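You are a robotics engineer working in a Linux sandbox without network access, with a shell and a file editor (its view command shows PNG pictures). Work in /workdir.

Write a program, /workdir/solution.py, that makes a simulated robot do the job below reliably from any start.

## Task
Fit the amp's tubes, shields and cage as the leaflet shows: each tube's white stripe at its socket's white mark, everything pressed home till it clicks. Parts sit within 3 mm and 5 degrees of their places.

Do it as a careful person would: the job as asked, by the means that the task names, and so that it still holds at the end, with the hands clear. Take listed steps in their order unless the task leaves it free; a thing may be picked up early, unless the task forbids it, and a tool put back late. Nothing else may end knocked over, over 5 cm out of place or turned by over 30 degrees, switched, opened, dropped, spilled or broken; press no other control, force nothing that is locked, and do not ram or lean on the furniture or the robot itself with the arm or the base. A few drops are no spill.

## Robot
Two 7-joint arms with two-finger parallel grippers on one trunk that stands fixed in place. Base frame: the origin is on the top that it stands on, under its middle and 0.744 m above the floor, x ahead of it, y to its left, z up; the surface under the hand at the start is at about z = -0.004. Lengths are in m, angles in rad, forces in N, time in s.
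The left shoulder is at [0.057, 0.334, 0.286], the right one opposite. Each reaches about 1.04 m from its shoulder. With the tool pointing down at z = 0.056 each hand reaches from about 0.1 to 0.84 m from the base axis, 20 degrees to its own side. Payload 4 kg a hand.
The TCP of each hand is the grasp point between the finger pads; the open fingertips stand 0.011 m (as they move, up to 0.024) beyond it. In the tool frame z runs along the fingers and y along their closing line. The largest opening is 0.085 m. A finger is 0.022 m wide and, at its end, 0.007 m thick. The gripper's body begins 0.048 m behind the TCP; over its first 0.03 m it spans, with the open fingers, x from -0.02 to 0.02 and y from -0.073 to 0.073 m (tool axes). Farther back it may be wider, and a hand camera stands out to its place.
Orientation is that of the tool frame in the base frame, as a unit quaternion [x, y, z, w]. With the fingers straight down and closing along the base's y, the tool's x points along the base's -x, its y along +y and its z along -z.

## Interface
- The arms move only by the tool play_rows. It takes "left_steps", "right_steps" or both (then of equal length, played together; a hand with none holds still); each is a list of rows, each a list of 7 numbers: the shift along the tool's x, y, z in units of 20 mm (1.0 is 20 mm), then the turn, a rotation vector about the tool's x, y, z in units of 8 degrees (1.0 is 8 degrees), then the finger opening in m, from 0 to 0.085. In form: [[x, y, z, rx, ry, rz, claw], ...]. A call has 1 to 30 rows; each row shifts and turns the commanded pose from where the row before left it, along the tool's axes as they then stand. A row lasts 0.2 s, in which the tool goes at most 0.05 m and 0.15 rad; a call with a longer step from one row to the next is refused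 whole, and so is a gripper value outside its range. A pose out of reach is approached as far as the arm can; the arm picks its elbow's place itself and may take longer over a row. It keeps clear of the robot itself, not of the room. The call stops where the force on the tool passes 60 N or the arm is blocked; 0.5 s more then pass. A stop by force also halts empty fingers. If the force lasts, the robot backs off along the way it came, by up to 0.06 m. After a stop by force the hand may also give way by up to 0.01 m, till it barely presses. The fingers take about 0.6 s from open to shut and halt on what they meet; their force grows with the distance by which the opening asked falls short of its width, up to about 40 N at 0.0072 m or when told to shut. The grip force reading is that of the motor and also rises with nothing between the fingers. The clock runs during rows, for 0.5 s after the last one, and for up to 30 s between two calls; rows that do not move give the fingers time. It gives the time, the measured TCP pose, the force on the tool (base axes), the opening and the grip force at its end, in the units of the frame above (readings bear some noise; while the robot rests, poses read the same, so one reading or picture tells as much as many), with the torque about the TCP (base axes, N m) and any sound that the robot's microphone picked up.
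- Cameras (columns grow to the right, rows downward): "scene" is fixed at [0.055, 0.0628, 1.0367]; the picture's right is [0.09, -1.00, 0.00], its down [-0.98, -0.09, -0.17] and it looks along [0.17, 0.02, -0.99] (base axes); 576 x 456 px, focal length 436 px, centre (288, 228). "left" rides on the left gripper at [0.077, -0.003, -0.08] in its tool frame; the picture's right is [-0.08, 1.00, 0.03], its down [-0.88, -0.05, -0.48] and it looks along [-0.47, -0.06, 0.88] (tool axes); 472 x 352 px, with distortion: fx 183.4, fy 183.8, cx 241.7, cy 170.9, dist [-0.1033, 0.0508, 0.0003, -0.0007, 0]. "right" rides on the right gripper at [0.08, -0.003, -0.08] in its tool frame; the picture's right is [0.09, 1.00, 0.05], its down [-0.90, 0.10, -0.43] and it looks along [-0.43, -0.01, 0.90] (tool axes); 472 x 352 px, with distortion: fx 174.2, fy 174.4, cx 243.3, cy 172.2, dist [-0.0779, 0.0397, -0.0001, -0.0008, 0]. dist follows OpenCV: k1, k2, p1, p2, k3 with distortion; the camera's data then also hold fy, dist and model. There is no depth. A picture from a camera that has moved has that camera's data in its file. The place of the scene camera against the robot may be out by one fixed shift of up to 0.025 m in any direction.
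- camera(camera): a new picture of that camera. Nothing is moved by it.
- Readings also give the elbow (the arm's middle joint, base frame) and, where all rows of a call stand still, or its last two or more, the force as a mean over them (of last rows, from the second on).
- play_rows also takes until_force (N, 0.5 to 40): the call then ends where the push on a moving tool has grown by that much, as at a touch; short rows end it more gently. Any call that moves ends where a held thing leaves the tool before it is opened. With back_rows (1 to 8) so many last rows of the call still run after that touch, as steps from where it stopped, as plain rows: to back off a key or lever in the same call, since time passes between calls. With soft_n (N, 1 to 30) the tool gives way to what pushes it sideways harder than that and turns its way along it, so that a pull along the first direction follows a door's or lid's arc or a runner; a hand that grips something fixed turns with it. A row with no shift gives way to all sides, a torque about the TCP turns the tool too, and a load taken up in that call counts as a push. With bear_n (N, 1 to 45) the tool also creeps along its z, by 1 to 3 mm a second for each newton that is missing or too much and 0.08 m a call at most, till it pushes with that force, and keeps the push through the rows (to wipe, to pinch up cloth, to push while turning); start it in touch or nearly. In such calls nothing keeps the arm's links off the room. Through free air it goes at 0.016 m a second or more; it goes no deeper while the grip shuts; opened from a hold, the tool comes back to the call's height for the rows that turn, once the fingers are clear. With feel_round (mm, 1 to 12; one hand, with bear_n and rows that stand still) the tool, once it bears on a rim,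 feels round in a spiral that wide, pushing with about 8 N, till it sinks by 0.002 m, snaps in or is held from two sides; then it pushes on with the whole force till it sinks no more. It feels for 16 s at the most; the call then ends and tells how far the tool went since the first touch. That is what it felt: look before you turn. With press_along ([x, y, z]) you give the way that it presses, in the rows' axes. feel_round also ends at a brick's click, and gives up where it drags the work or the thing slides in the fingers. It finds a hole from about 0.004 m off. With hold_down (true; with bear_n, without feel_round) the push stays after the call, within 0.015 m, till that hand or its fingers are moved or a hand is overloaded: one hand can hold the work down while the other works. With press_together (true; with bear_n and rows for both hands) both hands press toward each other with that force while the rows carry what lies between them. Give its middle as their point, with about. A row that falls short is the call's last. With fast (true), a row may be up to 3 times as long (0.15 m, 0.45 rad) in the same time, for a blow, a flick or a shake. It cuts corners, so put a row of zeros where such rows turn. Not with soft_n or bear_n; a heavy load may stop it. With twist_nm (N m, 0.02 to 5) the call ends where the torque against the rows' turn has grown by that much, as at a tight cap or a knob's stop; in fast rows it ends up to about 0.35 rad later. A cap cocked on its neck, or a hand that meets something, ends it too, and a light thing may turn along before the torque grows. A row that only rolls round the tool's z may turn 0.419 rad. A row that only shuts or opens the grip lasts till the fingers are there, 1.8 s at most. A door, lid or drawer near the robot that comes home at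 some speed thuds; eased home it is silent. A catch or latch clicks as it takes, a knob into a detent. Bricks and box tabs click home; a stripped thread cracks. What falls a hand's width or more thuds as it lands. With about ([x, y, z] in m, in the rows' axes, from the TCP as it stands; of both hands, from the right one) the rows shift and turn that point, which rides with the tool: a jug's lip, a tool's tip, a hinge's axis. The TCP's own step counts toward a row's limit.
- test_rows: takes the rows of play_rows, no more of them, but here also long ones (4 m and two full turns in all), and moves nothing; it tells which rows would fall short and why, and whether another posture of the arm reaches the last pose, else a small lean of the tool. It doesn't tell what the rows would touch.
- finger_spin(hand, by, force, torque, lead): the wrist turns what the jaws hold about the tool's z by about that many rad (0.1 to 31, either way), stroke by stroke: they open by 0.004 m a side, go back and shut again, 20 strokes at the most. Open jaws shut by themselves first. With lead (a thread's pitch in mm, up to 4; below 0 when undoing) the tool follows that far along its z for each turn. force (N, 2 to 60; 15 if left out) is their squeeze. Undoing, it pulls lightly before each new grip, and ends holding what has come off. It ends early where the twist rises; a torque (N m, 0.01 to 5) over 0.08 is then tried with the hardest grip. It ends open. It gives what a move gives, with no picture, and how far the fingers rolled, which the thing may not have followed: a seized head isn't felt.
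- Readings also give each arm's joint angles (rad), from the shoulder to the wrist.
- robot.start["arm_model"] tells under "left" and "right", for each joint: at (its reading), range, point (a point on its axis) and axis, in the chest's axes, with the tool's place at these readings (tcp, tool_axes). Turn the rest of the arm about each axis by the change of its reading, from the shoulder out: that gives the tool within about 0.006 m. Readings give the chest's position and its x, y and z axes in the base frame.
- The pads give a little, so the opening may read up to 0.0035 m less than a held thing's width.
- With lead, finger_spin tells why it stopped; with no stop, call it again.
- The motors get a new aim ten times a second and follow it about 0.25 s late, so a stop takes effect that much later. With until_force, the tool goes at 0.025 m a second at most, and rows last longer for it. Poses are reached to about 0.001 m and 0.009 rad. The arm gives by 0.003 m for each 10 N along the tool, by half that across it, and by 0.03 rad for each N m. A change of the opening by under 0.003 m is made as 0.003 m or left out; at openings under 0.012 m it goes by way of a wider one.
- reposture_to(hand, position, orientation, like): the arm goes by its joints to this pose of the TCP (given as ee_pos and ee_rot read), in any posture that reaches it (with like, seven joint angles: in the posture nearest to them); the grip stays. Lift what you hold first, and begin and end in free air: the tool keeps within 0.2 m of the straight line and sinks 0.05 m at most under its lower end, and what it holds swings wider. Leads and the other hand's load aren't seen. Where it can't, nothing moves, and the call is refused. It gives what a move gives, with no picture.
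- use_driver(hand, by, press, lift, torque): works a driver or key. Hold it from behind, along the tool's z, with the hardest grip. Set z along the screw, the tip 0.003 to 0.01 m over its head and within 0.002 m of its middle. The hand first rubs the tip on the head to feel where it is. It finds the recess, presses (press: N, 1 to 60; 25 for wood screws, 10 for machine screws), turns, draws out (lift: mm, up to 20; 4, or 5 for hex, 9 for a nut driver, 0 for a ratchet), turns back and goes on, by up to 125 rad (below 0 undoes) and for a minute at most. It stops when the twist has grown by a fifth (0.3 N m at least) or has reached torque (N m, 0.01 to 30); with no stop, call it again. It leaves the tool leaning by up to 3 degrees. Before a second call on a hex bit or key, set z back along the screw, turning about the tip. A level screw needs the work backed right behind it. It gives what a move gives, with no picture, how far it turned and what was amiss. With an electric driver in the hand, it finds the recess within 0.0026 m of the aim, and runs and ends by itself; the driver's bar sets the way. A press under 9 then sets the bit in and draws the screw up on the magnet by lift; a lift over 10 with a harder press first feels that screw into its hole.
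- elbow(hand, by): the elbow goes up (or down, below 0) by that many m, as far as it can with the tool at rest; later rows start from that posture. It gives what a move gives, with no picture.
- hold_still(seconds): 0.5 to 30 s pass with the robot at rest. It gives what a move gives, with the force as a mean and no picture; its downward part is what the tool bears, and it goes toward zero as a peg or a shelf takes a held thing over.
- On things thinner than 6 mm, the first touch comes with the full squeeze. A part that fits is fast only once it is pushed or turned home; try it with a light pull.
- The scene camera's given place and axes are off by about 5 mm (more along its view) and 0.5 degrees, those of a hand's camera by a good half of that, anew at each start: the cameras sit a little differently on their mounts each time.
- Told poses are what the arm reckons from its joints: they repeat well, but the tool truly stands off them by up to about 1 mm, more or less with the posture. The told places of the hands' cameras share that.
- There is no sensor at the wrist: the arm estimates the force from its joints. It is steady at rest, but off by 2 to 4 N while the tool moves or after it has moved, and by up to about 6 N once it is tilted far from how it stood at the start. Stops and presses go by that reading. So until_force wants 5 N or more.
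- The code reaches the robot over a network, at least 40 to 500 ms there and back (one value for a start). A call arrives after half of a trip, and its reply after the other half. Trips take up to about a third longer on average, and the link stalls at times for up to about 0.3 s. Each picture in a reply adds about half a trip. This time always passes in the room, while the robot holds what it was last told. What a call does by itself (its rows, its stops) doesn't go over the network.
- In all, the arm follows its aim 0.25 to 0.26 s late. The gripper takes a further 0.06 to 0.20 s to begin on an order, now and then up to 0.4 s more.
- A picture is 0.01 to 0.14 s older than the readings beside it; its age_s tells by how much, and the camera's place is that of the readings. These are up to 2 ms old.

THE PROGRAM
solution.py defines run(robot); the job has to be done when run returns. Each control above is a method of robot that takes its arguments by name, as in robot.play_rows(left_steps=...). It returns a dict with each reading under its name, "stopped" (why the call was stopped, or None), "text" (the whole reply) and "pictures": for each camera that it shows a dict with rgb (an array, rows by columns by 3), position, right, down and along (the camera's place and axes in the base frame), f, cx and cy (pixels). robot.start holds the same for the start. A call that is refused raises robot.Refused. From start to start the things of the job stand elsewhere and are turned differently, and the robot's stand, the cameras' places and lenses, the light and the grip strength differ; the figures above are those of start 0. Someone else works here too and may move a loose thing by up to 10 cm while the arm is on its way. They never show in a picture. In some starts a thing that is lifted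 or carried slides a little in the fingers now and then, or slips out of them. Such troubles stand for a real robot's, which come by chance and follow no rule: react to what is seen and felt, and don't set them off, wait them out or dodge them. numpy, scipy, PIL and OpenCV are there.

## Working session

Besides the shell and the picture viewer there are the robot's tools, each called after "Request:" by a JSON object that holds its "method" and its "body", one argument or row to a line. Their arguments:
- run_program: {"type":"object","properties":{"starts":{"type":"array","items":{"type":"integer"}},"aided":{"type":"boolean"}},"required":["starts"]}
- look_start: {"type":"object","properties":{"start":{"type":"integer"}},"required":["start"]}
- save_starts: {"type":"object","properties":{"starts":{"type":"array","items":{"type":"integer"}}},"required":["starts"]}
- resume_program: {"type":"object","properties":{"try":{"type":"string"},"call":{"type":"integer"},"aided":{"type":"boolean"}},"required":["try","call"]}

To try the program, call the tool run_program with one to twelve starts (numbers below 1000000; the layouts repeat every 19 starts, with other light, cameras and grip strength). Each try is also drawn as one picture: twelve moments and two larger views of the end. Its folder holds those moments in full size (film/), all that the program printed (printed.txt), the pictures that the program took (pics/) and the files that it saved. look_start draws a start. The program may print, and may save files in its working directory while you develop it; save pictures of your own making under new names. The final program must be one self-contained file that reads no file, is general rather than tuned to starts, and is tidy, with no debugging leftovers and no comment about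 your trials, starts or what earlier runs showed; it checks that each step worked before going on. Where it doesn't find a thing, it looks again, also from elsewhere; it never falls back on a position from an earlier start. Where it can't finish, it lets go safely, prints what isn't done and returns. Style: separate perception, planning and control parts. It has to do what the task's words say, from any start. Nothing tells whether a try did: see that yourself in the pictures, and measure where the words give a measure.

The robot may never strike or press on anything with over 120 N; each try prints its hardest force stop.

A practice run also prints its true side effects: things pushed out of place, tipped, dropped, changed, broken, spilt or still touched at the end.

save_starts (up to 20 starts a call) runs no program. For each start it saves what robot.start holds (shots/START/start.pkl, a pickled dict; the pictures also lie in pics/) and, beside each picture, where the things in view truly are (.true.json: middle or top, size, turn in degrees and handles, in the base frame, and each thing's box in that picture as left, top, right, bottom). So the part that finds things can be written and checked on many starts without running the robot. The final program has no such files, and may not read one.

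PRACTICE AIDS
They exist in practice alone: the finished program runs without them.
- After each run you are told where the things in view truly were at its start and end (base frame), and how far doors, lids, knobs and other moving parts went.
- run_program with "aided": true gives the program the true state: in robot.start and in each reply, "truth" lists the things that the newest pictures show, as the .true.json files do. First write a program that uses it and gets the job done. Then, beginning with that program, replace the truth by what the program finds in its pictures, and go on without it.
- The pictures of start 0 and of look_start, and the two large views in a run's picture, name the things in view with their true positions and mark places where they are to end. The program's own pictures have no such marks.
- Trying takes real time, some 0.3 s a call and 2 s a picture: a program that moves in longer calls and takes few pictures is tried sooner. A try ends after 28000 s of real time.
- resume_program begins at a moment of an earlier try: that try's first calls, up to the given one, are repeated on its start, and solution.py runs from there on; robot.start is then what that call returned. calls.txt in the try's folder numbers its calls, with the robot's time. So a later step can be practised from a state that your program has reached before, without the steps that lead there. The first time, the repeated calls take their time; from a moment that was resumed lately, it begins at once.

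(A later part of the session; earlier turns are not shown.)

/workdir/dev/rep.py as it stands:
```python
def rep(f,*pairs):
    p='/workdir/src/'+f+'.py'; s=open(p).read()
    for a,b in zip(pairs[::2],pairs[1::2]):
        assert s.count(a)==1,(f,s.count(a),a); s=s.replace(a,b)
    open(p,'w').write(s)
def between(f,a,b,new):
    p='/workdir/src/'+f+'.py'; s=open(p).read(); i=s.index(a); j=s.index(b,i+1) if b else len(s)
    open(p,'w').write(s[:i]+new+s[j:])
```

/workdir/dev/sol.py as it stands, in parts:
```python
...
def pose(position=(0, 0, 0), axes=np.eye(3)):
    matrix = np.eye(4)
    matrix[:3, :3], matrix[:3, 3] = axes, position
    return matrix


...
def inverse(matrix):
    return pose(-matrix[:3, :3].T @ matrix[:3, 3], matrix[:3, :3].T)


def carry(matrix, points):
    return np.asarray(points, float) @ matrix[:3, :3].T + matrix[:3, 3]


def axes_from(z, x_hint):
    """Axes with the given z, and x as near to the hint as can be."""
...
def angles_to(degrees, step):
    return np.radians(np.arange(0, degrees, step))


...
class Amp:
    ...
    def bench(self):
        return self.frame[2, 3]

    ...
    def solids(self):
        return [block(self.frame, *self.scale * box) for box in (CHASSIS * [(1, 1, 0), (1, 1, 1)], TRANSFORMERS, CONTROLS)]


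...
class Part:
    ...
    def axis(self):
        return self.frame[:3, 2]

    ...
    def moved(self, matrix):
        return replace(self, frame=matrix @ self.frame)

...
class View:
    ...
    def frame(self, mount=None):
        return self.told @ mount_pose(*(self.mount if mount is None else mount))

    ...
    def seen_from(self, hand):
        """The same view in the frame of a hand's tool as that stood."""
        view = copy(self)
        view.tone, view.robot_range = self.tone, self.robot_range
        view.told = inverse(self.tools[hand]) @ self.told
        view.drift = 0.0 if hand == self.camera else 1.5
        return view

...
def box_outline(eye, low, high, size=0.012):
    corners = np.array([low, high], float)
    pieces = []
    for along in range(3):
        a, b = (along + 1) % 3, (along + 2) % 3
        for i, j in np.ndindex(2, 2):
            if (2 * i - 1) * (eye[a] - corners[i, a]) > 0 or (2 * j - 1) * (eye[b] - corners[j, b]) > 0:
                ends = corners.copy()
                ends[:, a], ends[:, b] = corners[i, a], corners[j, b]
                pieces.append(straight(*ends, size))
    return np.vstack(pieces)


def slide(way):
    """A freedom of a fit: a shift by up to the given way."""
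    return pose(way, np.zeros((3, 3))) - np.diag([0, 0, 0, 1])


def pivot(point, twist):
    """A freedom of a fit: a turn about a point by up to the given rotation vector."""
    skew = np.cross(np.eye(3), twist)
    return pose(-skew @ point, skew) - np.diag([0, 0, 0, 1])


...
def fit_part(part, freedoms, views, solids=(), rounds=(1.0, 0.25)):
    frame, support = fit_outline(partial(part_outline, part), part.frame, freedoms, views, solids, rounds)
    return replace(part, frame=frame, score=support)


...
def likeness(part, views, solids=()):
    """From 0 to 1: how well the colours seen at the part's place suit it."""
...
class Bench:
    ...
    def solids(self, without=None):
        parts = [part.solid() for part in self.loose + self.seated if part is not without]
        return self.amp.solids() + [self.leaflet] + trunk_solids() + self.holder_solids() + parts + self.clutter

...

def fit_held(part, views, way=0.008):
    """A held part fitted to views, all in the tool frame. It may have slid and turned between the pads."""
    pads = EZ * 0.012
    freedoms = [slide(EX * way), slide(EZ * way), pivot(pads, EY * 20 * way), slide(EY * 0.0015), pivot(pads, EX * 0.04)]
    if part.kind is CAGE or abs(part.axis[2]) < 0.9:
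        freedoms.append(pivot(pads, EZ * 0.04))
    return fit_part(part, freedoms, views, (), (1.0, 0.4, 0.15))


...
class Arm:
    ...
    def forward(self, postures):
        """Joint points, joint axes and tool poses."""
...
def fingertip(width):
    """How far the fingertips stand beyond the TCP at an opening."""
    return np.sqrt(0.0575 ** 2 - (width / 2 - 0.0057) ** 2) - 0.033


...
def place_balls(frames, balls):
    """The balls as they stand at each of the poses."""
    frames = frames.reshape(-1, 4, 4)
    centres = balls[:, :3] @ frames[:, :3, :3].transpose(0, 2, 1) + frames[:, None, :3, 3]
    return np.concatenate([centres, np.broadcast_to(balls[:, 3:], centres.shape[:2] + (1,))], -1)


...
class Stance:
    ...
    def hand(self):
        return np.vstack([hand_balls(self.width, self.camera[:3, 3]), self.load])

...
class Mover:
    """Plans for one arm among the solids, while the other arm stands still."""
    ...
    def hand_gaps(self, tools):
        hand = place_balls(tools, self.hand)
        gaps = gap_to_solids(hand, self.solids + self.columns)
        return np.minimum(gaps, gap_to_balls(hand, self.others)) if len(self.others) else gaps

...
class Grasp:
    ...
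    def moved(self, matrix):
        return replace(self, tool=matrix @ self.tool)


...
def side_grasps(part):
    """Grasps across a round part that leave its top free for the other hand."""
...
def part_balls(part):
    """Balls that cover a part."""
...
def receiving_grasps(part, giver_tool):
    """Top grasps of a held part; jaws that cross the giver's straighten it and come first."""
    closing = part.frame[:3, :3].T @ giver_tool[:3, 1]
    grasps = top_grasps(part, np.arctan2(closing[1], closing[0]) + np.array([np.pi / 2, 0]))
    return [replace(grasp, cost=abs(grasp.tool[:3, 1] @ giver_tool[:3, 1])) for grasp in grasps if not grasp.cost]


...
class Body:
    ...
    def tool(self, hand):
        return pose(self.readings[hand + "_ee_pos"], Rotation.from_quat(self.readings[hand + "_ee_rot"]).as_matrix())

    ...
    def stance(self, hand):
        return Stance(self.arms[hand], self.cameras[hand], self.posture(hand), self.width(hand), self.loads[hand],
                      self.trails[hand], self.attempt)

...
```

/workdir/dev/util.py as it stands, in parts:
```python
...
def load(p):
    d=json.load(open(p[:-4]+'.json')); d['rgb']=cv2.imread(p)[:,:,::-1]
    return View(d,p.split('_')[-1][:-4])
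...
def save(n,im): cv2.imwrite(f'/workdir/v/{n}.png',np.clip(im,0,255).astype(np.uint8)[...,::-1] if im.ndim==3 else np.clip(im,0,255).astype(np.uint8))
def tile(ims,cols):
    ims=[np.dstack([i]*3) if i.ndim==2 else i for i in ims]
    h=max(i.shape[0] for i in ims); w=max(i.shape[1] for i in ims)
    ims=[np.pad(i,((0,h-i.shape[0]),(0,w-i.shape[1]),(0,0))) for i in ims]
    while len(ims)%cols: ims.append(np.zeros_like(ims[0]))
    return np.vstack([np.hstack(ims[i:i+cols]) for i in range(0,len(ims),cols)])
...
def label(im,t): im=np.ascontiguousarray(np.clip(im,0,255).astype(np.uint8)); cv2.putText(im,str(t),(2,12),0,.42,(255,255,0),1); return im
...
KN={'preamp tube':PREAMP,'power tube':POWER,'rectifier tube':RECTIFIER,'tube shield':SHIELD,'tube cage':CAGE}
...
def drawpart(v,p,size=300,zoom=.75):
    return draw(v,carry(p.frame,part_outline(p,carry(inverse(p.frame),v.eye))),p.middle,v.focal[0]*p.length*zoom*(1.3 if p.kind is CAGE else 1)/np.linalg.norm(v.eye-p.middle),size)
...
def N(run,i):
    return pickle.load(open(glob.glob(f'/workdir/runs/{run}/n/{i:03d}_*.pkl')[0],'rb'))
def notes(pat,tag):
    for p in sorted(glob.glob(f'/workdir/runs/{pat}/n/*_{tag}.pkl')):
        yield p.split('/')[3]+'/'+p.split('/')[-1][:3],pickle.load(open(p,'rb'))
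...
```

```bash
cd /workdir && sed 's/TRUTH.*//' runs/025_start65/log.txt | grep -v -e roll -e checkpoint -e refused -e ' hold ' | awk '$1>255 && $1<296' | cut -c1-210; cat > /tmp/a.py <<'E'
exec(open('/workdir/dev/util.py').read())
k=N('025_start60',118); g=k['grasp']; p=k['part'].moved(inverse(g.tool)); print(g.hand,g.cost,p.frame, p.middle)
E
python3 /tmp/a.py
```

```text
262 c1083 t2177 cpu157 r1894 inspect rectifier hand=right score=0.6825 foot=[-0.0004 -0.0004  0.0885] axis=[-0.0019  0.0068 -1.    ] stripe=-0.1295 ev=(1.6723756 -0.016292691) at=[0.1821 0.0166 0.166 ] drift=0.
265 c1090 t2194 cpu157 r1911 hover rectifier hand=right offset=[0.0001 0.0003 0.    ] expect=[ 0.3191 -0.0613  0.1921] 
267 c1097 t2213 cpu158 r1930 setback  text=the rectifier has slid in the fingers
278 c1127 t2279 cpu170 r2005 inspect rectifier hand=right score=0.5146 foot=[0.     0.0001 0.091 ] axis=[ 0.0047 -0.0004 -1.    ] stripe=-0.02235 ev=(1.4882922 -0.090010524) at=[0.2568 0.0038 0.1705] drift=0.06
281 c1133 t2295 cpu170 r2021 hover rectifier hand=right offset=[-0.0001  0.0004  0.    ] expect=[ 0.3193 -0.0616  0.1922] 
283 c1137 t2315 cpu183 r2058 lower  spot=[0. 0. 0.] height=0.0002101 force=[3.4 3.2 2.3] click=False off=[-0.0002  0.      0.0002]
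284 c1141 t2318 cpu183 r2063 event  call=play_rows heard=snap stopped=None L=(0.3799 0.4 0.36) R=(0.3192 -0.0612 0.1462)
285 c1141 t2318 cpu183 r2063 pressed  pushes=[ 2.  7. 11. 16. 18.] click=True force=[-0.5 -1.3 18. ] over=0.00131
287 c1154 t2348 cpu183 r2082 verify rectifier score=0.3227 shift=[ 0.0003 -0.0001  0.    ] stripe=0.6548 followed=(0.3689 0.0008993) 
289 c1166 t2396 cpu184 r2113 examine shield score=0.4242 shift=[ 0.0012  0.002  -0.0001] ends=(-0.6166477 0) 
290 c1166 t2396 cpu185 r2113 grasp shield cost=0.3083
291 c1169 t2402 cpu185 r2117 confirm shield score=0.3337 like=0.9231 shift=[-0.0003 -0.0009  0.    ] 
292 c1172 t2407 cpu185 r2120 reach  hand=right stopped=None short=0.000495 force=[ 2.   4.  -1.8]
293 c1173 t2408 cpu185 r2121 shut  hand=right width=0.0328 expected=0.0346 force=[ 2.1  3.8 -2.1]
294 c1186 t2436 cpu186 r2153 offer shield hand=right score=0.1223 shift=[ 0.0001  0.001  -0.0074] 
295 c1190 t2443 cpu186 r2161 offer shield hand=right score=0.2163 shift=[-0.0061  0.0016 -0.0068] 
left 1.9386896556585531 [[ 0.5     0.     -0.866   0.0271]
 [ 0.0001 -1.     -0.      0.    ]
 [-0.866  -0.0001 -0.5     0.0293]
 [ 0.      0.      0.      1.    ]] [-0.0063  0.      0.01  ]
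```

```bash
cd /workdir && cat > /tmp/a.py <<'E'
exec(open('/workdir/dev/util.py').read())
ims=[]
for i in (289,291,294,295):
    k=N('025_start65',i)
    V=[v.seen_from(k['hand']) for v in k['views']] if 'hand' in k else k['views']
    row=[label(drawpart(v,k['part'] if i==294 else k['found'],240,1.2),f"{i} {v.camera}") for v in V][:4]
    while len(row)<4: row.append(np.zeros((240,240,3),np.uint8))
    ims+=row
    print(i,k['found'].frame[:3,3],k['found'].axis,[(t['name'],t['centre'],t['yaw'],t['tilt']) for t in k.get('truth',[]) if 'shield' in t['name']])
    if 'hand' in k:
        p=k['part'].moved(k['views'][-1].tools[k['hand']]); print('   est',p.middle,p.axis)
save('a',tile(ims[:16],4))
E
python3 /tmp/a.py
```

```text
289 [ 0.2006 -0.1415  0.0153] [-0.4597 -0.8881 -0.0042] [('tube shield', [0.183, -0.176, 0.015], -117.0, 90), ('tube shield', [0.207, -0.265, 0.015], -161.0, 90)]
291 [ 0.2003 -0.1424  0.0153] [-0.4597 -0.8881 -0.0042] [('tube shield', [0.183, -0.176, 0.015], -117.0, 90), ('tube shield', [0.207, -0.265, 0.015], -161.0, 90)]
294 [0.021  0.0023 0.003 ] [-0.9815 -0.0374  0.1875] [('tube shield', [0.214, 0.008, 0.12], 67.0, 119), ('tube shield', [0.207, -0.265, 0.015], -161.0, 90)]
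   est [ 0.2102 -0.0002  0.1478] [0.4152 0.8932 0.1725]
295 [ 0.015   0.0037 -0.0034] [-0.9835 -0.0295  0.1783] [('tube shield', [0.214, 0.008, 0.12], 67.0, 119), ('tube shield', [0.207, -0.265, 0.015], -161.0, 90)]
   est [ 0.2079 -0.0026  0.1544] [0.4424 0.863  0.2437]
```

View /workdir/v/a.png

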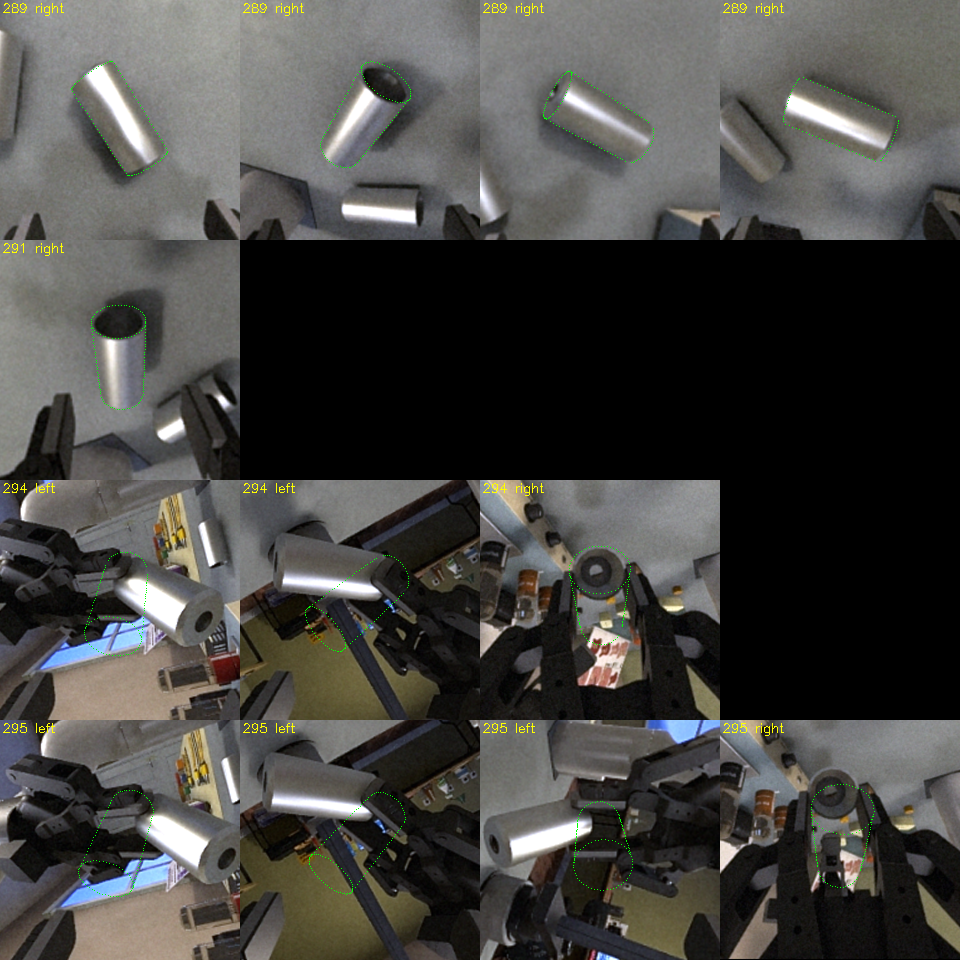

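```bash
cd /workdir && cat src/n_world.py
```

```text
# ======================================================================================
# Planning: room to move
# ======================================================================================

NO_BALLS = np.empty((0, 4))


def trunk_solids():
    """The mast between the robot's arms, and the plates that they stand on."""
    return [block(pose(), (-0.06, -0.056, -0.02), (0.052, 0.056, 0.1), True),
            *(block(pose((0.057, y, 0)), (-0.05, -0.05, -0.02), (0.05, 0.05, 0.017)) for y in (-0.334, 0.334)),
            block(pose(), (-0.12, -0.032, 0.09), (0.078, 0.032, 0.135)),
            block(pose((-0.005, 0, 0.12), turn(EY * -0.245)), (-0.028, -0.028, 0), (0.028, 0.028, 0.9), True)]


def unknown_room():
    """What to keep clear of before anything has been seen."""
    return trunk_solids() + [block(pose(), (-1, -2, -1), (2, 2, 0.15)), block(pose(), (0.45, -2, -1), (2, 2, 0.29)),
                             block(pose(), (0.64, -2, -1), (2, 2, 2))]


def room(bench, headroom):
    """The bench top with headroom over it, the wall behind the leaflet, and the unseen sides."""
    page = bench.leaflet
    foot = pose(carry(page.frame, page.half * [-1, 0, -1]), axes_from(EZ, page.frame[:3, 0]))
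    return [block(pose(), (-1, -2, -1), (2, 2, bench.amp.bench + headroom)), block(foot, (0.21, -2, -1), (2, 2, 2)),
            block(pose(), (0.4, 0.53, -1), (2, 2, 0.29)), block(pose(), (-1, 0.56, -1), (2, 2, 0.08)),
            block(pose(), (-1, -2, -1), (2, -0.58, 0.15))]


def fingertip(width):
    """How far the fingertips stand beyond the TCP at an opening."""
    return np.sqrt(0.0575 ** 2 - (width / 2 - 0.0057) ** 2) - 0.033


def hand_balls(width, camera):
    """Balls (x, y, z, radius) in the tool frame that fill out a hand with its camera."""
    tip, half = fingertip(width), width / 2
    swing = 0.695 - np.arcsin((half - 0.0057) / 0.0575)
    crank = np.array([0.0306 + 0.0317 * np.cos(swing - 0.12), -0.0835 + 0.0317 * np.sin(swing - 0.12)])
    side = [(x, half + radius - 0.0005, tip - back, radius) for back, radius in ((0.0035, 0.0042), (0.01, 0.0052))
            for x in (radius - 0.0117, 0, 0.0117 - radius)]
    side += [(x, half + 0.007, tip - 0.019, 0.007) for x in (-0.005, 0.005)]
    side += [(x, half + 0.009, tip - 0.031, 0.009) for x in (-0.004, 0.004)]
    side += [(0, half + 0.017, tip - 0.043, 0.011)]
    for y, z in np.linspace([half + 0.0075, tip - 0.0445], [0.0132, -0.0775], 4)[:3]:
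        side += [(x, y, z, 0.0075) for x in (-0.013, 0.013)]
    for y, z in np.linspace([half + 0.0255, tip - 0.051], crank, 3):
        side += [(x, y, z, 0.01) for x in (-0.006, 0.006)]
    side += [(x, 0.021, -0.086, 0.023) for x in (-0.009, 0.009)]
    side += [(0.052, 0.028, -0.158, 0.024), (-0.04, 0.008, -0.1, 0.022)]
    side = np.array(side)
    middle = [(0, 0, -0.115, 0.043), (0, 0, -0.155, 0.046), (0.052, 0, -0.158, 0.024),
              (*(camera + [0.006, 0, -0.014]), 0.026)]
    return np.vstack([side, side * [1, -1, 1, 1], middle])


def place_balls(frames, balls):
    """The balls as they stand at each of the poses."""
    frames = frames.reshape(-1, 4, 4)
    centres = balls[:, :3] @ frames[:, :3, :3].transpose(0, 2, 1) + frames[:, None, :3, 3]
    return np.concatenate([centres, np.broadcast_to(balls[:, 3:], centres.shape[:2] + (1,))], -1)


def link_balls(points):
    """Balls along the upper arm, the forearm and the wrist, from the joints' points."""
    balls = []
    for start, end, shares, radius in ((1, 3, np.linspace(0, 1, 8), 0.062),
                                       (3, 5, np.linspace(0.17, 1, 6), 0.054),
                                       (5, 6, (0.33, 0.66), 0.046)):
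        for share in shares:
            centre = points[:, start] + share * (points[:, end] - points[:, start])
            balls.append(np.column_stack([centre, np.full(len(centre), radius)]))
    return np.stack(balls, 1)


def gap_to_solids(balls, solids, horizon=0.06):
    """For each set of balls its least distance to the solids, up to the horizon."""
    gaps = np.full(len(balls), horizon)
    low, high = balls[..., :3].min(0), balls[..., :3].max(0)
    spread = np.linalg.norm(high - low, axis=1) / 2 + balls[0, :, 3]
    for solid in solids:
        near = solid.distance((low + high) / 2) - spread < horizon
        if near.any():
            gaps = np.minimum(gaps, (solid.distance(balls[:, near, :3]) - balls[:, near, 3]).min(1))
    return gaps


def gap_to_balls(balls, others):
    """For each set of balls its least distance to other balls."""
    squares = ((balls[..., :3] ** 2).sum(-1)[..., None] + (others[..., :3] ** 2).sum(-1)[..., None, :]
               - 2 * balls[..., :3] @ np.swapaxes(others[..., :3], -1, -2))
    return (np.sqrt(np.maximum(squares, 0)) - balls[..., 3:] - others[..., None, :, 3]).min((1, 2))


@dataclass
class Stance:
    """How an arm stands: its posture, its opening and the balls of its load in the tool frame.

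    The trail holds the postures by which it came, the latest first.
    """
    arm: Arm
    camera: np.ndarray
    posture: np.ndarray
    width: float
    load: np.ndarray = field(default_factory=NO_BALLS.copy)
    trail: tuple = ()
    attempt: int = 0

    def hand(self):
        return np.vstack([hand_balls(self.width, self.camera[:3, 3]), self.load])

    def balls(self):
        points, _, tools = self.arm.forward(self.posture)
        return np.vstack([link_balls(points)[0], place_balls(tools, self.hand())[0]])

    def sweep_to(self, tool):
        """The balls of the arm on a short way to a tool pose."""
        postures = np.linspace(self.posture, self.arm.settle(self.posture, tool)[0][0], 4)
        return np.vstack([replace(self, posture=posture).balls() for posture in postures])

    def column(self):
        return block(pose(self.arm.shoulder), (-0.052, -0.052, -0.4), (0.052, 0.052, 0), True)


class Mover:
    """Plans for one arm among the solids, while the other arm stands still."""

    MARGIN = 0.015
    WEIGHTS = np.array([1.0, 1.2, 0.8, 1.0, 0.6, 0.6, 0.25])

    def __init__(self, stance, partner, solids, partner_balls=None):
        self.stance, self.arm, self.solids = stance, stance.arm, solids
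        self.columns = [stance.column(), partner.column()]
        self.hand = stance.hand()
        self.others = partner.balls() if partner_balls is None else partner_balls

    def arm_gaps(self, postures):
        """Clearance of the links, of the hand from its own arm, and of the posture from singular ones."""
        points, _, tools = self.arm.forward(postures)
        links, hand = link_balls(points), place_balls(tools, self.hand)
        gaps = [gap_to_solids(links[:, 1:], self.solids), gap_to_solids(links[:, 8:], self.columns),
                gap_to_solids(hand, self.columns), gap_to_balls(hand, links[:, :7]), self.arm.leverage(postures)]
        if len(self.others):
            gaps.append(gap_to_balls(links, self.others))
        return np.min(gaps, axis=0)

    def hand_gaps(self, tools):
        hand = place_balls(tools, self.hand)
        gaps = gap_to_solids(hand, self.solids + self.columns)
        return np.minimum(gaps, gap_to_balls(hand, self.others)) if len(self.others) else gaps

    def gaps(self, postures):
        return np.minimum(self.arm_gaps(postures), self.hand_gaps(self.arm.forward(postures)[2]))

    def effort(self, postures):
        """Joint travel from the present posture, with a surcharge on awkward postures."""
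        travel = np.linalg.norm((postures - self.stance.posture) * self.WEIGHTS, axis=1)
        twisted = np.maximum(np.abs(postures[:, [0, 2, 4]]) - [1.6, 2.0, 1.9], 0).sum(1)
        cramped = np.maximum(0.25 - self.arm.slack(postures), 0)
        return travel + 1.5 * twisted + 4 * cramped + 0.5 * np.maximum(np.abs(postures[:, 1]) - 1.1, 0)

    def options(self, tool, margin=MARGIN):
        """Clear postures for a tool pose and their efforts, the best first."""
        postures = self.arm.postures(tool)
        if not len(postures):
            return postures, np.empty(0)
        gaps = self.arm_gaps(postures)
        efforts = self.effort(postures) + 20 * np.maximum(0.045 - gaps, 0)
        order = [i for i in np.argsort(efforts) if gaps[i] > margin]
        return postures[order], efforts[order]

    def follow(self, posture, tools, margin=0.008):
        """The posture after straight moves through the tool poses; None if the arm can't follow."""
        trail = []
        for tool in tools:
            for step in interpolate(self.arm.forward(posture)[2][0], tool, 0.03, 0.3):
                (posture,), (reached,) = self.arm.settle(posture, step, 3)
                if not reached or self.arm.slack(posture) < 0.05:
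                    return None
                trail.append(posture)
        return posture if self.arm_gaps(np.array(trail)).min() > margin else None

    def _between(self, a, b):
        return np.linspace(a, b, int(np.abs((b - a) * self.WEIGHTS).sum() / 0.05) + 3)

    def route(self, goal):
        """Postures that lead to the goal by straight joint moves; None if none are found."""
        start = self.stance.posture
        ends = np.array([start, goal])
        end_gaps = self.gaps(ends) - 0.001

        def is_clear(a, b):
            postures = self._between(a, b)
            away = np.linalg.norm((postures[:, None] - ends) * self.WEIGHTS, axis=-1)
            needed = np.minimum(0.022, (end_gaps + 0.03 * away).min(1))
            return all((self.gaps(postures[i::3]) > needed[i::3]).all() for i in range(3))

        path = [start, goal] if is_clear(start, goal) else self._search(goal, is_clear)
        if path is None:
            return None
        path = self._shorten(path, is_clear)
        return [posture for a, b in zip(path, path[1:]) for posture in self._legs(a, b)]

    def _search(self, goal, is_clear):
        """Grows a tree of clear moves from each end until the two meet; in need also from the way back."""
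        way_back, random = [self.stance.posture, *self.stance.trail], np.random.default_rng(self.stance.attempt)
        trees = [[way_back[:1]], [[goal]]]
        for attempt in range(500):
            if attempt == 60:
                clear = list(takewhile(lambda leg: is_clear(*leg), zip(way_back, way_back[1:])))
                trees[0] += [way_back[:count + 2] for count in range(len(clear))]
            grown, facing = trees[attempt % 2], trees[1 - attempt % 2]
            branch = grown[random.integers(len(grown)) if attempt > 12 else 0]
            if attempt < 6 or attempt % 3 == 0:
                shift = random.normal(0, 0.01 * min(attempt, 7), 3) + EZ * (0.06 + 0.04 * (attempt // 2 % 3))
                tool = pose(shift) @ self.arm.forward(branch[-1])[2][0]
                new = self.arm.settle(branch[-1], tool)[0][0]
            else:
                pull = random.uniform(0, 0.7, 7) * (facing[0][0] - branch[-1])
                new = branch[-1] + pull + random.normal(0, 0.25, 7)
            new = np.clip(new, self.arm.low + 0.1, self.arm.high - 0.1)
            if new[3] < 0.4 or min(abs(new[1]), abs(new[5])) < 0.15 or not is_clear(branch[-1], new):
                continue
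            grown.append(branch + [new])
            for twig in sorted(facing, key=lambda b: np.linalg.norm((b[-1] - new) * self.WEIGHTS))[:3]:
                if is_clear(new, twig[-1]):
                    path = grown[-1] + twig[::-1]
                    return path[::-1] if attempt % 2 else path
        return None

    @staticmethod
    def _shorten(path, is_clear):
        kept = [0]
        while kept[-1] < len(path) - 1:
            here = kept[-1]
            kept.append(next(i for i in range(len(path) - 1, here, -1)
                             if i == here + 1 or is_clear(path[here], path[i])))
        return [path[i] for i in kept]

    def _legs(self, a, b):
        """Splits a joint move until the tool keeps near the straight line on each leg."""
        trace = self.arm.forward(np.linspace(a, b, 13))[2][:, :3, 3]
        bulge = np.linalg.norm(trace - np.linspace(trace[0], trace[-1], 13), axis=1).max()
        if bulge < 0.12 and trace[:, 2].min() > min(trace[0, 2], trace[-1, 2]) - 0.03:
            return [b]
        return self._legs(a, (a + b) / 2) + self._legs((a + b) / 2, b)

    def viewpoints(self, target, offsets, rolls):
        """Tool poses and postures that put the camera at one of the offsets from the target.

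        Earlier offsets are preferred. The target shows in the half that the fingers leave free.
        """
        sight = self.stance.camera @ pose(axes=turn(EX * 0.2))
        found = []
        for rank, offset in enumerate(offsets):
            eye = pose(target + offset, axes_from(-np.asarray(offset), EY))
            tools = np.array([eye @ spin(roll) @ inverse(sight) for roll in np.radians(rolls)])
            for tool in tools[self.hand_gaps(tools) > self.MARGIN]:
                postures, efforts = self.options(tool)
                if len(postures):
                    found.append((efforts[0] + 0.6 * rank, tool, postures[0]))
            if len(found) > 2 and min(f[0] for f in found) < 0.6 * rank + 1.6:
                break
        return [(tool, posture) for _, tool, posture in sorted(found, key=lambda f: f[0])]
```

```bash
cd /workdir && cat > dev/t_offer.py <<'E'
exec(open('/workdir/dev/util.py').read())
out=[]
for name,k in notes('02[0-9]*','offer'):
    p=k['found']
    if 'truth' not in k: continue
    key=p.kind.name.split()[0]; T=[t for t in k['truth'] if key in t['name']]
    if not T: continue
    w=p.moved(k['views'][-1].tools[k['hand']]); t=min(T,key=lambda t:np.linalg.norm(t['centre']-w.middle)); err=np.linalg.norm(t['centre']-w.middle)
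    V=[v.seen_from(k['hand']) for v in k['views']]
    out.append((p.kind.name,err,p.score,likeness(p,V),len(V),name))
for kind in KN.values():
    R=[o for o in out if o[0]==kind.name]; G=[o for o in R if o[1]<.006]
    print(kind.name,len(R),len(G),'score pct',np.percentile([o[2] for o in G],[0,2,10,50]).round(2),'like',np.percentile([o[3] for o in G],[0,2,10,50]).round(2))
    for o in R:
        if o[1]>=.006 and '025_start63' not in o[5] and '025_start65' not in o[5]: print('   BAD',o[5],round(o[1]*1000),round(o[2],2),round(o[3],2),o[4])
    print('  63/65:',[(round(o[2],2),round(o[3],2)) for o in R if o[1]>=.006 and ('025_start63' in o[5] or '025_start65' in o[5])])
E
python3 dev/t_offer.py
```

```text
preamp tube 184 164 score pct [0.28 0.35 0.4  0.49] like [0.   0.01 0.04 0.13]
   BAD 020_start4/046 16 0.27 0.05 3
   BAD 020_start4/047 11 0.27 0.21 4
   BAD 021_start46/033 10 0.37 0.11 3
  63/65: [(0.4, 0.11), (0.37, 0.09), (0.27, 0.09), (0.17, 0.06), (0.27, 0.17), (0.44, 0.15), (0.35, 0.2), (0.41, 0.17), (0.37, 0.18), (0.41, 0.11), (0.24, 0.19), (0.29, 0.04), (0.32, 0.03), (0.17, 0.0), (0.21, 0.0), (0.18, 0.06), (0.3, 0.07)]
power tube 44 44 score pct [0.42 0.43 0.47 0.52] like [0.16 0.18 0.39 0.75]
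  63/65: []
rectifier 51 51 score pct [0.38 0.38 0.42 0.49] like [0.   0.   0.03 0.2 ]
  63/65: []
shield 152 137 score pct [0.31 0.34 0.41 0.49] like [0.1  0.16 0.28 0.47]
  63/65: [(0.12, 0.48), (0.22, 0.46), (0.16, 0.33), (0.16, 0.42), (0.2, 0.37), (0.18, 0.35), (0.15, 0.63), (0.16, 0.6), (0.2, 0.43), (0.19, 0.36), (0.18, 0.23), (0.2, 0.34), (0.19, 0.35), (0.16, 0.21), (0.23, 0.14)]
cage 60 56 score pct [0.46 0.48 0.51 0.6 ] like [0.5  0.57 0.6  0.68]
   BAD 021_start39/231 57 0.18 0.42 3
   BAD 021_start39/232 38 0.14 0.48 4
   BAD 021_start39/237 56 0.15 0.48 3
   BAD 021_start39/252 17 0.19 0.61 3
  63/65: []
```

```bash
cd /workdir && cat > /tmp/e.py <<'E'
exec(open('/workdir/dev/rep.py').read())
rep('g_held','''def fit_held(part, views, way=0.008):
    """A held part fitted to views, all in the tool frame. It may have slid and turned between the pads."""
    pads = EZ * 0.012
    freedoms = [slide(EX * way), slide(EZ * way), pivot(pads, EY * 20 * way), slide(EY * 0.0015), pivot(pads, EX * 0.04)]
    if part.kind is CAGE or abs(part.axis[2]) < 0.9:
        freedoms.append(pivot(pads, EZ * 0.04))
    return fit_part(part, freedoms, views, (), (1.0, 0.4, 0.15))
''','''PADS = EZ * 0.012
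HELD = 0.26


def fit_held(part, views, way=0.008):
    """A held part fitted to views, all in the tool frame. It may have slid and turned between the pads."""
    freedoms = [slide(EX * way), slide(EZ * way), pivot(PADS, EY * 20 * way),
                slide(EY * 0.0015), pivot(PADS, EX * 0.04)]
    if part.kind is CAGE or abs(part.axis[2]) < 0.9:
        freedoms.append(pivot(PADS, EZ * 0.04))
    return fit_part(part, freedoms, views, (), (1.0, 0.4, 0.15))


def find_held(part, views):
    """The same for a part that may have swung round between the pads by any angle."""
    def fit(guess, way):
        return fit_held(guess, [copy(view) for view in views], way)

    swung = [fit(part.moved(expm(pivot(PADS + 0.005 * EZ, EY * angle))), 0.013) for angle in angles_to(360, 18)]
    far = max((fit(guess, 0.006) for guess in sorted(swung, key=lambda p: p.score)[-4:]), key=lambda p: p.score)
    near = fit(part, 0.008)
    DEBUG["held"] = near.score, far.score  # DEV
    return far if far.score > near.score + 0.04 else near
''')
E
python3 /tmp/e.py; cat > dev/t_offer.py <<'E'
exec(open('/workdir/dev/util.py').read())
from multiprocessing import Pool
import time
cv2.setNumThreads(1)
def one(f):
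    k=pickle.load(open(f,'rb')); name=f.split('/')[3]+'/'+f.split('/')[-1][:3]
    p=k['part']
    key=p.kind.name.split()[0]; T=[t for t in k.get('truth',[]) if key in t['name']]
    if not T: return None
    def err(p):
        w=p.moved(k['views'][-1].tools[k['hand']]); return round(1000*min(np.linalg.norm(t['centre']-w.middle) for t in T))
    V=[v.seen_from(k['hand']) for v in k['views']]; t=time.time()
    f=find_held(p,V)
    return name,p.kind.name,err(k['found']),err(f),np.round(DEBUG['held'],2),round(time.time()-t,1)
with Pool(2) as P: R=[r for r in P.map(one,sorted(glob.glob('/workdir/runs/02*/n/*_offer.pkl'))) if r]
for r in R:
    if max(r[2:4])>=6: print(*r)
print(len(R),np.mean([r[5] for r in R]))
E
python3 dev/t_offer.py
```

```text
020_start4/046 preamp tube 16 2 [0.27 0.52] 0.4
020_start4/047 preamp tube 11 2 [0.27 0.42] 0.5
021_start39/231 cage 57 87 [0.18 0.32] 0.9
021_start39/232 cage 38 92 [0.14 0.26] 1.1
021_start39/237 cage 56 66 [0.15 0.37] 0.9
021_start39/252 cage 17 0 [0.19 0.61] 0.8
021_start44/015 preamp tube 4 29 [0.44 0.51] 0.5
021_start46/033 preamp tube 10 10 [0.37 0.4 ] 0.3
021_start48/040 preamp tube 4 20 [0.39 0.46] 0.4
025_start43/162 preamp tube 3 27 [0.3  0.39] 0.5
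025_start63/070 preamp tube 25 1 [0.4 0.6] 0.4
025_start63/071 preamp tube 26 1 [0.37 0.54] 0.5
025_start63/076 preamp tube 30 1 [0.27 0.59] 0.4
025_start63/077 preamp tube 28 1 [0.17 0.62] 0.5
025_start63/083 preamp tube 28 1 [0.27 0.54] 0.4
025_start63/084 preamp tube 29 1 [0.44 0.56] 0.5
025_start63/089 preamp tube 29 2 [0.35 0.52] 0.4
025_start63/090 preamp tube 28 2 [0.41 0.54] 0.4
025_start63/099 preamp tube 26 2 [0.37 0.53] 0.4
025_start63/100 preamp tube 27 2 [0.41 0.57] 0.4
025_start63/108 preamp tube 25 3 [0.24 0.44] 0.4
025_start63/109 preamp tube 21 2 [0.29 0.59] 0.4
025_start63/115 preamp tube 20 1 [0.32 0.6 ] 0.3
025_start63/118 preamp tube 25 1 [0.17 0.52] 0.3
025_start63/119 preamp tube 25 1 [0.21 0.49] 0.4
025_start63/126 preamp tube 30 35 [0.18 0.4 ] 0.4
025_start63/127 preamp tube 28 27 [0.3  0.38] 0.4
025_start65/079 preamp tube 2 7 [0.41 0.46] 0.4
025_start65/294 shield 37 1 [0.12 0.57] 0.4
025_start65/295 shield 44 44 [0.22 0.24] 0.5
025_start65/303 shield 42 56 [0.16 0.29] 0.4
025_start65/304 shield 41 21 [0.16 0.25] 0.5
025_start65/309 shield 54 19 [0.2  0.25] 0.4
025_start65/310 shield 62 72 [0.18 0.27] 0.5
025_start65/315 shield 50 44 [0.15 0.27] 0.4
025_start65/318 shield 56 56 [0.16 0.18] 0.4
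025_start65/319 shield 55 55 [0.2  0.16] 0.5
025_start65/330 shield 58 70 [0.19 0.23] 0.4
025_start65/331 shield 63 63 [0.18 0.21] 0.6
025_start65/339 shield 70 84 [0.2  0.29] 0.4
025_start65/340 shield 64 64 [0.19 0.22] 0.6
025_start65/345 shield 68 76 [0.16 0.26] 0.4
025_start65/346 shield 77 77 [0.23 0.24] 0.5
491 0.5022403258655804
```

```bash
cd /workdir && sed 's/TRUTH.*//' runs/021_start39/log.txt | grep -v -e roll -e checkpoint -e refused -e ' hold ' | awk '$1>222 && $1<256' | cut -c1-170; cat > /tmp/a.py <<'E'
exec(open('/workdir/dev/util.py').read())
ims=[]
for i in (231,252):
    k=N('021_start39',i)
    V=[v.seen_from(k['hand']) for v in k['views']]
    ims+=[label(drawpart(v,k['part'],280,1.0),f"{i} {v.camera}") for v in V][:3]
save('a',tile(ims,3))
E
python3 /tmp/a.py
```

```text
224 c1246 t2573 cpu147 r2206 verify shield score=0.2993 shift=[0.0002 0.0007 0.    ] stripe=0 followed=(0.4012 0.0007468) 
226 c1256 t2608 cpu147 r2225 examine cage score=0.4115 shift=[-0.0008  0.0002 -0.0009] ends=(0.47079414 -1.8440839) 
227 c1256 t2608 cpu147 r2225 grasp cage cost=0.3343
228 c1259 t2614 cpu147 r2229 confirm cage score=0.6111 shift=[0.0018 0.0029 0.    ] 
229 c1262 t2619 cpu147 r2232 reach  hand=right stopped=None short=0.0004583 force=[-1.9  1.7  0.9]
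230 c1263 t2621 cpu147 r2233 shut  hand=right width=0.002 expected=0.003 force=[-1.6  1.5  0.9]
231 c1277 t2652 cpu148 r2261 offer cage hand=right score=0.1754 shift=[-0.0124  0.0005  0.0105] 
232 c1282 t2660 cpu148 r2269 offer cage hand=right score=0.1381 shift=[ 0.0186 -0.0042  0.0049] 
233 c1286 t2669 cpu148 r2276 reach  hand=left stopped=None short=0.003908 force=[ 1.1 -2.5 -3.8]
234 c1287 t2671 cpu148 r2278 shut  hand=left width=0 expected=0.05444 force=[ 5.8 16.9 -2.2]
235 c1289 t2674 cpu148 r2281 setback  text=the left hand did not get its grip
237 c1302 t2702 cpu149 r2307 offer cage hand=right score=0.1456 shift=[0.0156 0.0025 0.0106] 
238 c1302 t2702 cpu149 r2307 setback  text=the left hand can't get at the top of the cage
240 c1308 t2714 cpu149 r2317 event  call=reposture_to heard=thud stopped=stopped (right hand): the held thing left the tool; the commanded pose is now the measured one L=
241 c1308 t2714 cpu149 r2317 setback  text=the right arm was stopped: stopped (right hand): the held thing left the tool; the commanded pose is now the measured one
243 c1365 t2818 cpu159 r2390 survey  found=((cage 0.37 [ 0.0385 -0.191   0.0235]))
244 c1381 t2862 cpu160 r2415 examine cage score=0.3513 shift=[-0.0001 -0.0004 -0.0006] ends=(-1.633143 0.5856516) 
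245 c1381 t2862 cpu160 r2415 grasp cage cost=0.5626
246 c1386 t2875 cpu160 r2422 confirm cage score=0.5651 shift=[ 0.0007 -0.0006  0.    ] 
247 c1389 t2881 cpu160 r2425 reach  hand=right stopped=None short=0.0003634 force=[ 1.   1.  -2.1]
248 c1390 t2883 cpu160 r2426 shut  hand=right width=0.002 expected=0.003 force=[ 1.1  1.2 -2. ]
249 c1392 t2886 cpu192 r2461 setback  text=there is no clear route for the right arm
252 c1408 t2970 cpu211 r2548 offer cage hand=right score=0.1865 shift=[-0.0143 -0.0011  0.0095] 
253 c1411 t2975 cpu211 r2552 offer cage hand=right score=0.5204 shift=[-0.0105  0.0005  0.0135] 
254 c1415 t2983 cpu211 r2559 reach  hand=left stopped=None short=0.001435 force=[ 2.5 -1.8 -4.2]
255 c1416 t2985 cpu211 r2561 shut  hand=left width=0.0548 expected=0.05444 force=[ 2.3 -1.6 -3.6]
```

View /workdir/v/a.png

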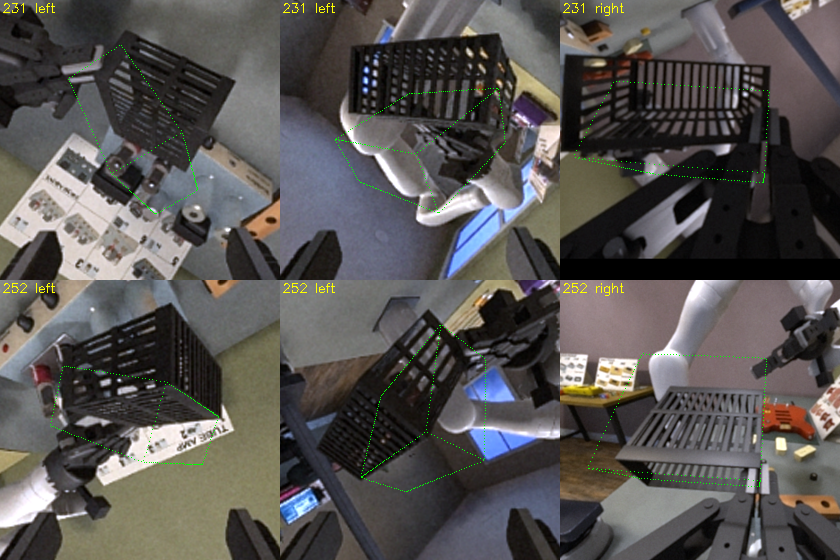

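```bash
cd /workdir && cat > /tmp/e.py <<'E'
exec(open('/workdir/dev/rep.py').read())
between('g_held','PADS = EZ','def slid_by','''PADS = EZ * 0.014
SEEN_HELD = 0.26


def between_pads(way):
    """The freedoms of a thing that slides and swings between the pads."""
    return [slide(EX * way), slide(EZ * way), pivot(PADS, EY * 0.16)]


def fit_held(part, views):
    """A held part fitted to views, all in the tool frame."""
    freedoms = between_pads(0.008) + [slide(EY * 0.0015), pivot(PADS, EX * 0.04)]
    if part.kind is CAGE or abs(part.axis[2]) < 0.9:
        freedoms.append(pivot(PADS, EZ * 0.04))
    return fit_part(part, freedoms, views, (), (1.0, 0.4, 0.15))


def find_held(part, views):
    """The same for a part that may have swung round between the pads by any angle."""
    def fresh():
        return [copy(view) for view in views]

    guesses = [part.moved(pose(EZ * out) @ expm(pivot(PADS, EY * angle)))
               for angle in angles_to(360, 12) for out in (0, 0.008)]
    swung = sorted((fit_part(guess, between_pads(0.012), fresh(), (), (1.0, 0.5)) for guess in guesses),
                   key=lambda guess: -guess.score)
    near, *others = (fit_held(guess, fresh()) for guess in [part] + swung[:5])
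    far = max(others, key=lambda guess: guess.score)
    DEBUG["held"] = near.score, far.score  # DEV
    return far if far.score > near.score + 0.12 else near


''')
E
python3 /tmp/e.py; python3 dev/t_offer.py | grep -v -e '65/3' -e '63/1' -e '63/08'
```

```text
multiprocessing.pool.RemoteTraceback: 
"""
Traceback (most recent call last):
  File "/workdir/dev/t_offer.py", line 13, in one
    f=find_held(p,V)
  File "/workdir/src/g_held.py", line 29, in find_held
    swung = sorted((fit_part(guess, between_pads(0.012), fresh(), (), (1.0, 0.5)) for guess in guesses),
  File "/workdir/src/g_held.py", line 29, in <genexpr>
    swung = sorted((fit_part(guess, between_pads(0.012), fresh(), (), (1.0, 0.5)) for guess in guesses),
                    ~~~~~~~~^^^^^^^^^^^^^^^^^^^^^^^^^^^^^^^^^^^^^^^^^^^^^^^^^^^^^
  File "/workdir/src/e_parts.py", line 52, in fit_part
    frame, support = fit_outline(partial(part_outline, part), part.frame, freedoms, views, solids, rounds)
                     ~~~~~~~~~~~^^^^^^^^^^^^^^^^^^^^^^^^^^^^^^^^^^^^^^^^^^^^^^^^^^^^^^^^^^^^^^^^^^^^^^^^^^
  File "/workdir/src/cc_edges.py", line 150, in fit_outline
    search = EdgeSearch(outline, frame, np.multiply(freedoms, share), views, solids)
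  File "/workdir/src/cc_edges.py", line 80, in __init__
    pieces = carry(frame, outline(carry(inverse(frame), view.eye)))
                          ~~~~~~~^^^^^^^^^^^^^^^^^^^^^^^^^^^^^^^^^
  File "/workdir/src/e_parts.py", line 39, in part_outline
    return box_outline(eye, *part.corners)
  File "/workdir/src/cc_edges.py", line 54, in box_outline
    return np.vstack(pieces)
           ~~~~~~~~~^^^^^^^^
ValueError: need at least one array to concatenate
"""

The above exception was the direct cause of the following exception:

Traceback (most recent call last):
  File "/workdir/dev/t_offer.py", line 15, in <module>
    with Pool(2) as P: R=[r for r in P.map(one,sorted(glob.glob('/workdir/runs/02*/n/*_offer.pkl'))) if r]
                                     ~~~~~^^^^^^^^^^^^^^^^^^^^^^^^^^^^^^^^^^^^^^^^^^^^^^^^^^^^^^^^^^
ValueError: need at least one array to concatenate
```

```bash
cd /workdir && cat > /tmp/e.py <<'E'
exec(open('/workdir/dev/rep.py').read())
rep('cc_edges','''    corners = np.array([low, high], float)
    pieces = []
''','''    corners = np.array([low, high], float)
    pieces = [np.empty((0, 4, 3))]
''')
E
python3 /tmp/e.py; python3 dev/t_offer.py | grep -v -e '65/3' -e '63/1' -e '63/08'
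```

```text
020_start4/046 preamp tube 16 2 [0.19 0.5 ] 0.5
020_start4/047 preamp tube 11 2 [0.27 0.49] 0.7
021_start39/231 cage 57 84 [0.14 0.32] 1.0
021_start39/232 cage 38 88 [0.1  0.24] 1.6
021_start39/237 cage 56 66 [0.16 0.39] 1.1
021_start39/252 cage 17 0 [0.18 0.61] 1.1
021_start46/033 preamp tube 10 11 [0.4  0.49] 0.5
025_start63/070 preamp tube 25 1 [0.37 0.59] 0.6
025_start63/071 preamp tube 26 3 [0.38 0.52] 0.7
025_start63/076 preamp tube 30 1 [0.25 0.62] 0.6
025_start63/077 preamp tube 28 1 [0.26 0.61] 0.7
025_start63/090 preamp tube 28 2 [0.34 0.48] 0.7
025_start63/099 preamp tube 26 1 [0.35 0.59] 0.6
025_start65/294 shield 37 1 [0.19 0.58] 0.6
025_start65/295 shield 44 1 [0.19 0.54] 0.8
491 0.780448065173116
```

```bash
cd /workdir && cat > /tmp/a.py <<'E'
exec(open('/workdir/dev/util.py').read())
ims=[]
for i in (231,237):
    k=N('021_start39',i); p=k['part']
    V=[v.seen_from(k['hand']) for v in k['views']]
    t=[t for t in k['truth'] if 'cage' in t['name']][0]; c=carry(inverse(k['views'][-1].tools[k['hand']]),t['centre'])
    f=find_held(p,V); print(t,c,p.middle,f.middle,f.axis,p.axis)
    ims+=[label(drawpart(v,f,280,1.0),f"{i} {v.camera}") for v in V][:3]
save('a',tile(ims,3))
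E
python3 /tmp/a.py
```

```text
{'name': 'tube cage', 'centre': [0.2, -0.16, 0.161], 'size': [0.119, 0.054, 0.109], 'yaw': -172.0, 'tilt': 87, 'foot_top_z': [0.103, 0.219]} [-0.0024 -0.0724  0.0564] [-0.0452 -0.0581  0.0456] [ 0.0174 -0.0582 -0.0241] [ 0.1519 -0.0008 -0.9884] [-0.8192 -0.      0.5736]
{'name': 'tube cage', 'centre': [0.217, -0.107, 0.223], 'size': [0.119, 0.054, 0.109], 'yaw': 167.0, 'tilt': 97, 'foot_top_z': [0.165, 0.282]} [ 0.0105 -0.079   0.0314] [-0.0389 -0.0617  0.061 ] [ 0.0274 -0.0625 -0.0301] [ 0.3811 -0.0728 -0.9217] [-0.7031 -0.044   0.7097]
```

View /workdir/v/a.png

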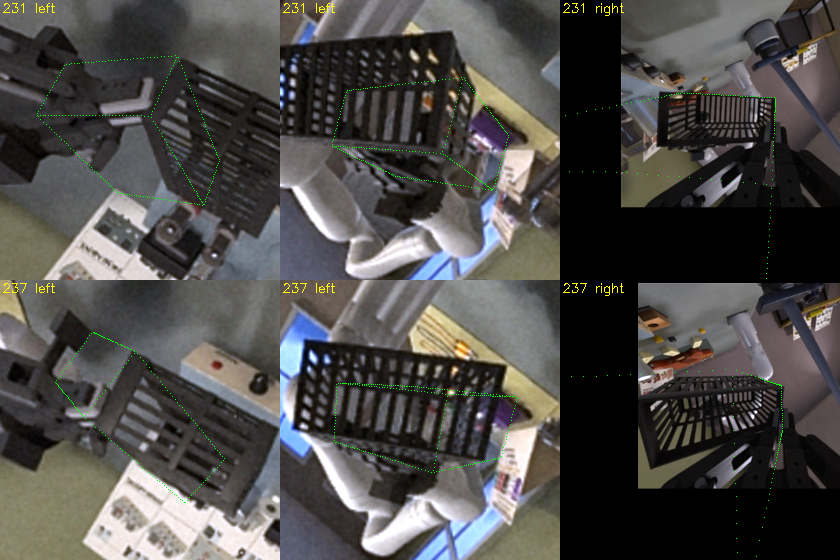

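```bash
cd /workdir && cat > /tmp/e.py <<'E'
exec(open('/workdir/dev/rep.py').read())
rep('g_held','far.score > near.score + 0.12 else','far.score > max(near.score, 0.31) + 0.12 else')
E
python3 /tmp/e.py; ls runs/025_start60/n/ | grep ck_ | tr '\n' ' '; cat > dev/t_meet.py <<'E'
exec(open('/workdir/dev/util.py').read())
import time
from multiprocessing import Pool
job=pickle.load(open('/workdir/runs/025_start60/n/ck_1231.pkl','rb')) if os.path.exists('/workdir/runs/025_start60/n/ck_1231.pkl') else None
b=job.body; S=job.scout.solids(); amp=job.scout.bench.amp
def one(a):
    kind,scale=a; kind=list(KN.values())[kind]
    part=Part(kind,scale,pose((0.2,0,0.015),axes_from(EX,EZ))); seen=set(); out=[]
    for g in side_grasps(part):
        h=part.moved(inverse(g.tool)); 
        if abs(g.tool[2,1])>1e-6 or g.opening-g.width<.017: continue
        tips=carry(inverse(h.frame),EZ*fingertip(g.width)); pitch=round(np.degrees(np.arcsin(h.axis[2])))
        depth=np.hypot(*tips[:2])/np.cos(np.radians(pitch))
        if depth<.009: continue
        height=round((tips[2]-depth*h.axis[2])/scale*1000); key=(height,pitch,int(h.axis[0]>0))
        giver=replace(b.stance('left'),width=g.width,load=part_balls(h)); taker=b.stance('right')
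        gt=giver.arm.forward(giver.posture)[2][0]
        mover=Mover(replace(taker,width=2*h.radius+.022),replace(giver,load=NO_BALLS),[]); mover.columns=[]
        mover.others=place_balls(gt,replace(giver,load=NO_BALLS).hand())[0]
        gaps=[round(1000*mover.hand_gaps(np.array([r.tool,r.approach])).min()) for r in receiving_grasps(h.moved(gt),gt)]
        out.append((key,gaps))
    return kind.name,scale,out
for name,scale,out in map(one,[(k,s) for k in range(4) for s in (.93,1.07)]):
    print(name,scale,'blocked:',[(k,max(g)) for k,g in sorted(out) if max(g)<=3])
E
python3 dev/t_meet.py
```

```text
ck_0.pkl ck_1051.pkl ck_1144.pkl ck_1231.pkl ck_1234.pkl ck_1237.pkl ck_1240.pkl ck_1243.pkl ck_1246.pkl ck_1249.pkl ck_1254.pkl ck_198.pkl ck_214.pkl ck_238.pkl ck_373.pkl ck_477.pkl ck_50.pkl ck_582.pkl ck_684.pkl ck_849.pkl ck_949.pkl preamp tube 0.93 blocked: [((17, -30, 1), -20), ((22, -30, 0), 1), ((22, -30, 1), -21)]
preamp tube 1.07 blocked: [((17, -30, 1), -16), ((22, -30, 1), -19), ((29, -30, 0), 1), ((29, -30, 1), -21)]
power tube 0.93 blocked: [((17, -30, 1), -11), ((22, -30, 1), -14), ((29, -30, 1), -17)]
power tube 1.07 blocked: [((17, -30, 1), -3), ((22, -30, 1), -8), ((29, -30, 1), -12), ((46, -30, 0), 3), ((46, -30, 1), -21)]
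rectifier 0.93 blocked: [((17, -30, 1), -6), ((22, -30, 1), -10), ((29, -30, 1), -14), ((46, -30, 0), 3), ((46, -30, 1), -21)]
rectifier 1.07 blocked: [((17, -30, 1), 3), ((22, -30, 1), -2), ((29, -30, 1), -7), ((46, -30, 1), -18)]
shield 0.93 blocked: [((17, -30, 1), -17), ((22, -30, 1), -19), ((29, -30, 0), 1), ((29, -30, 1), -21)]
shield 1.07 blocked: [((17, -30, 1), -12), ((22, -30, 1), -16), ((29, -30, 1), -19)]
```

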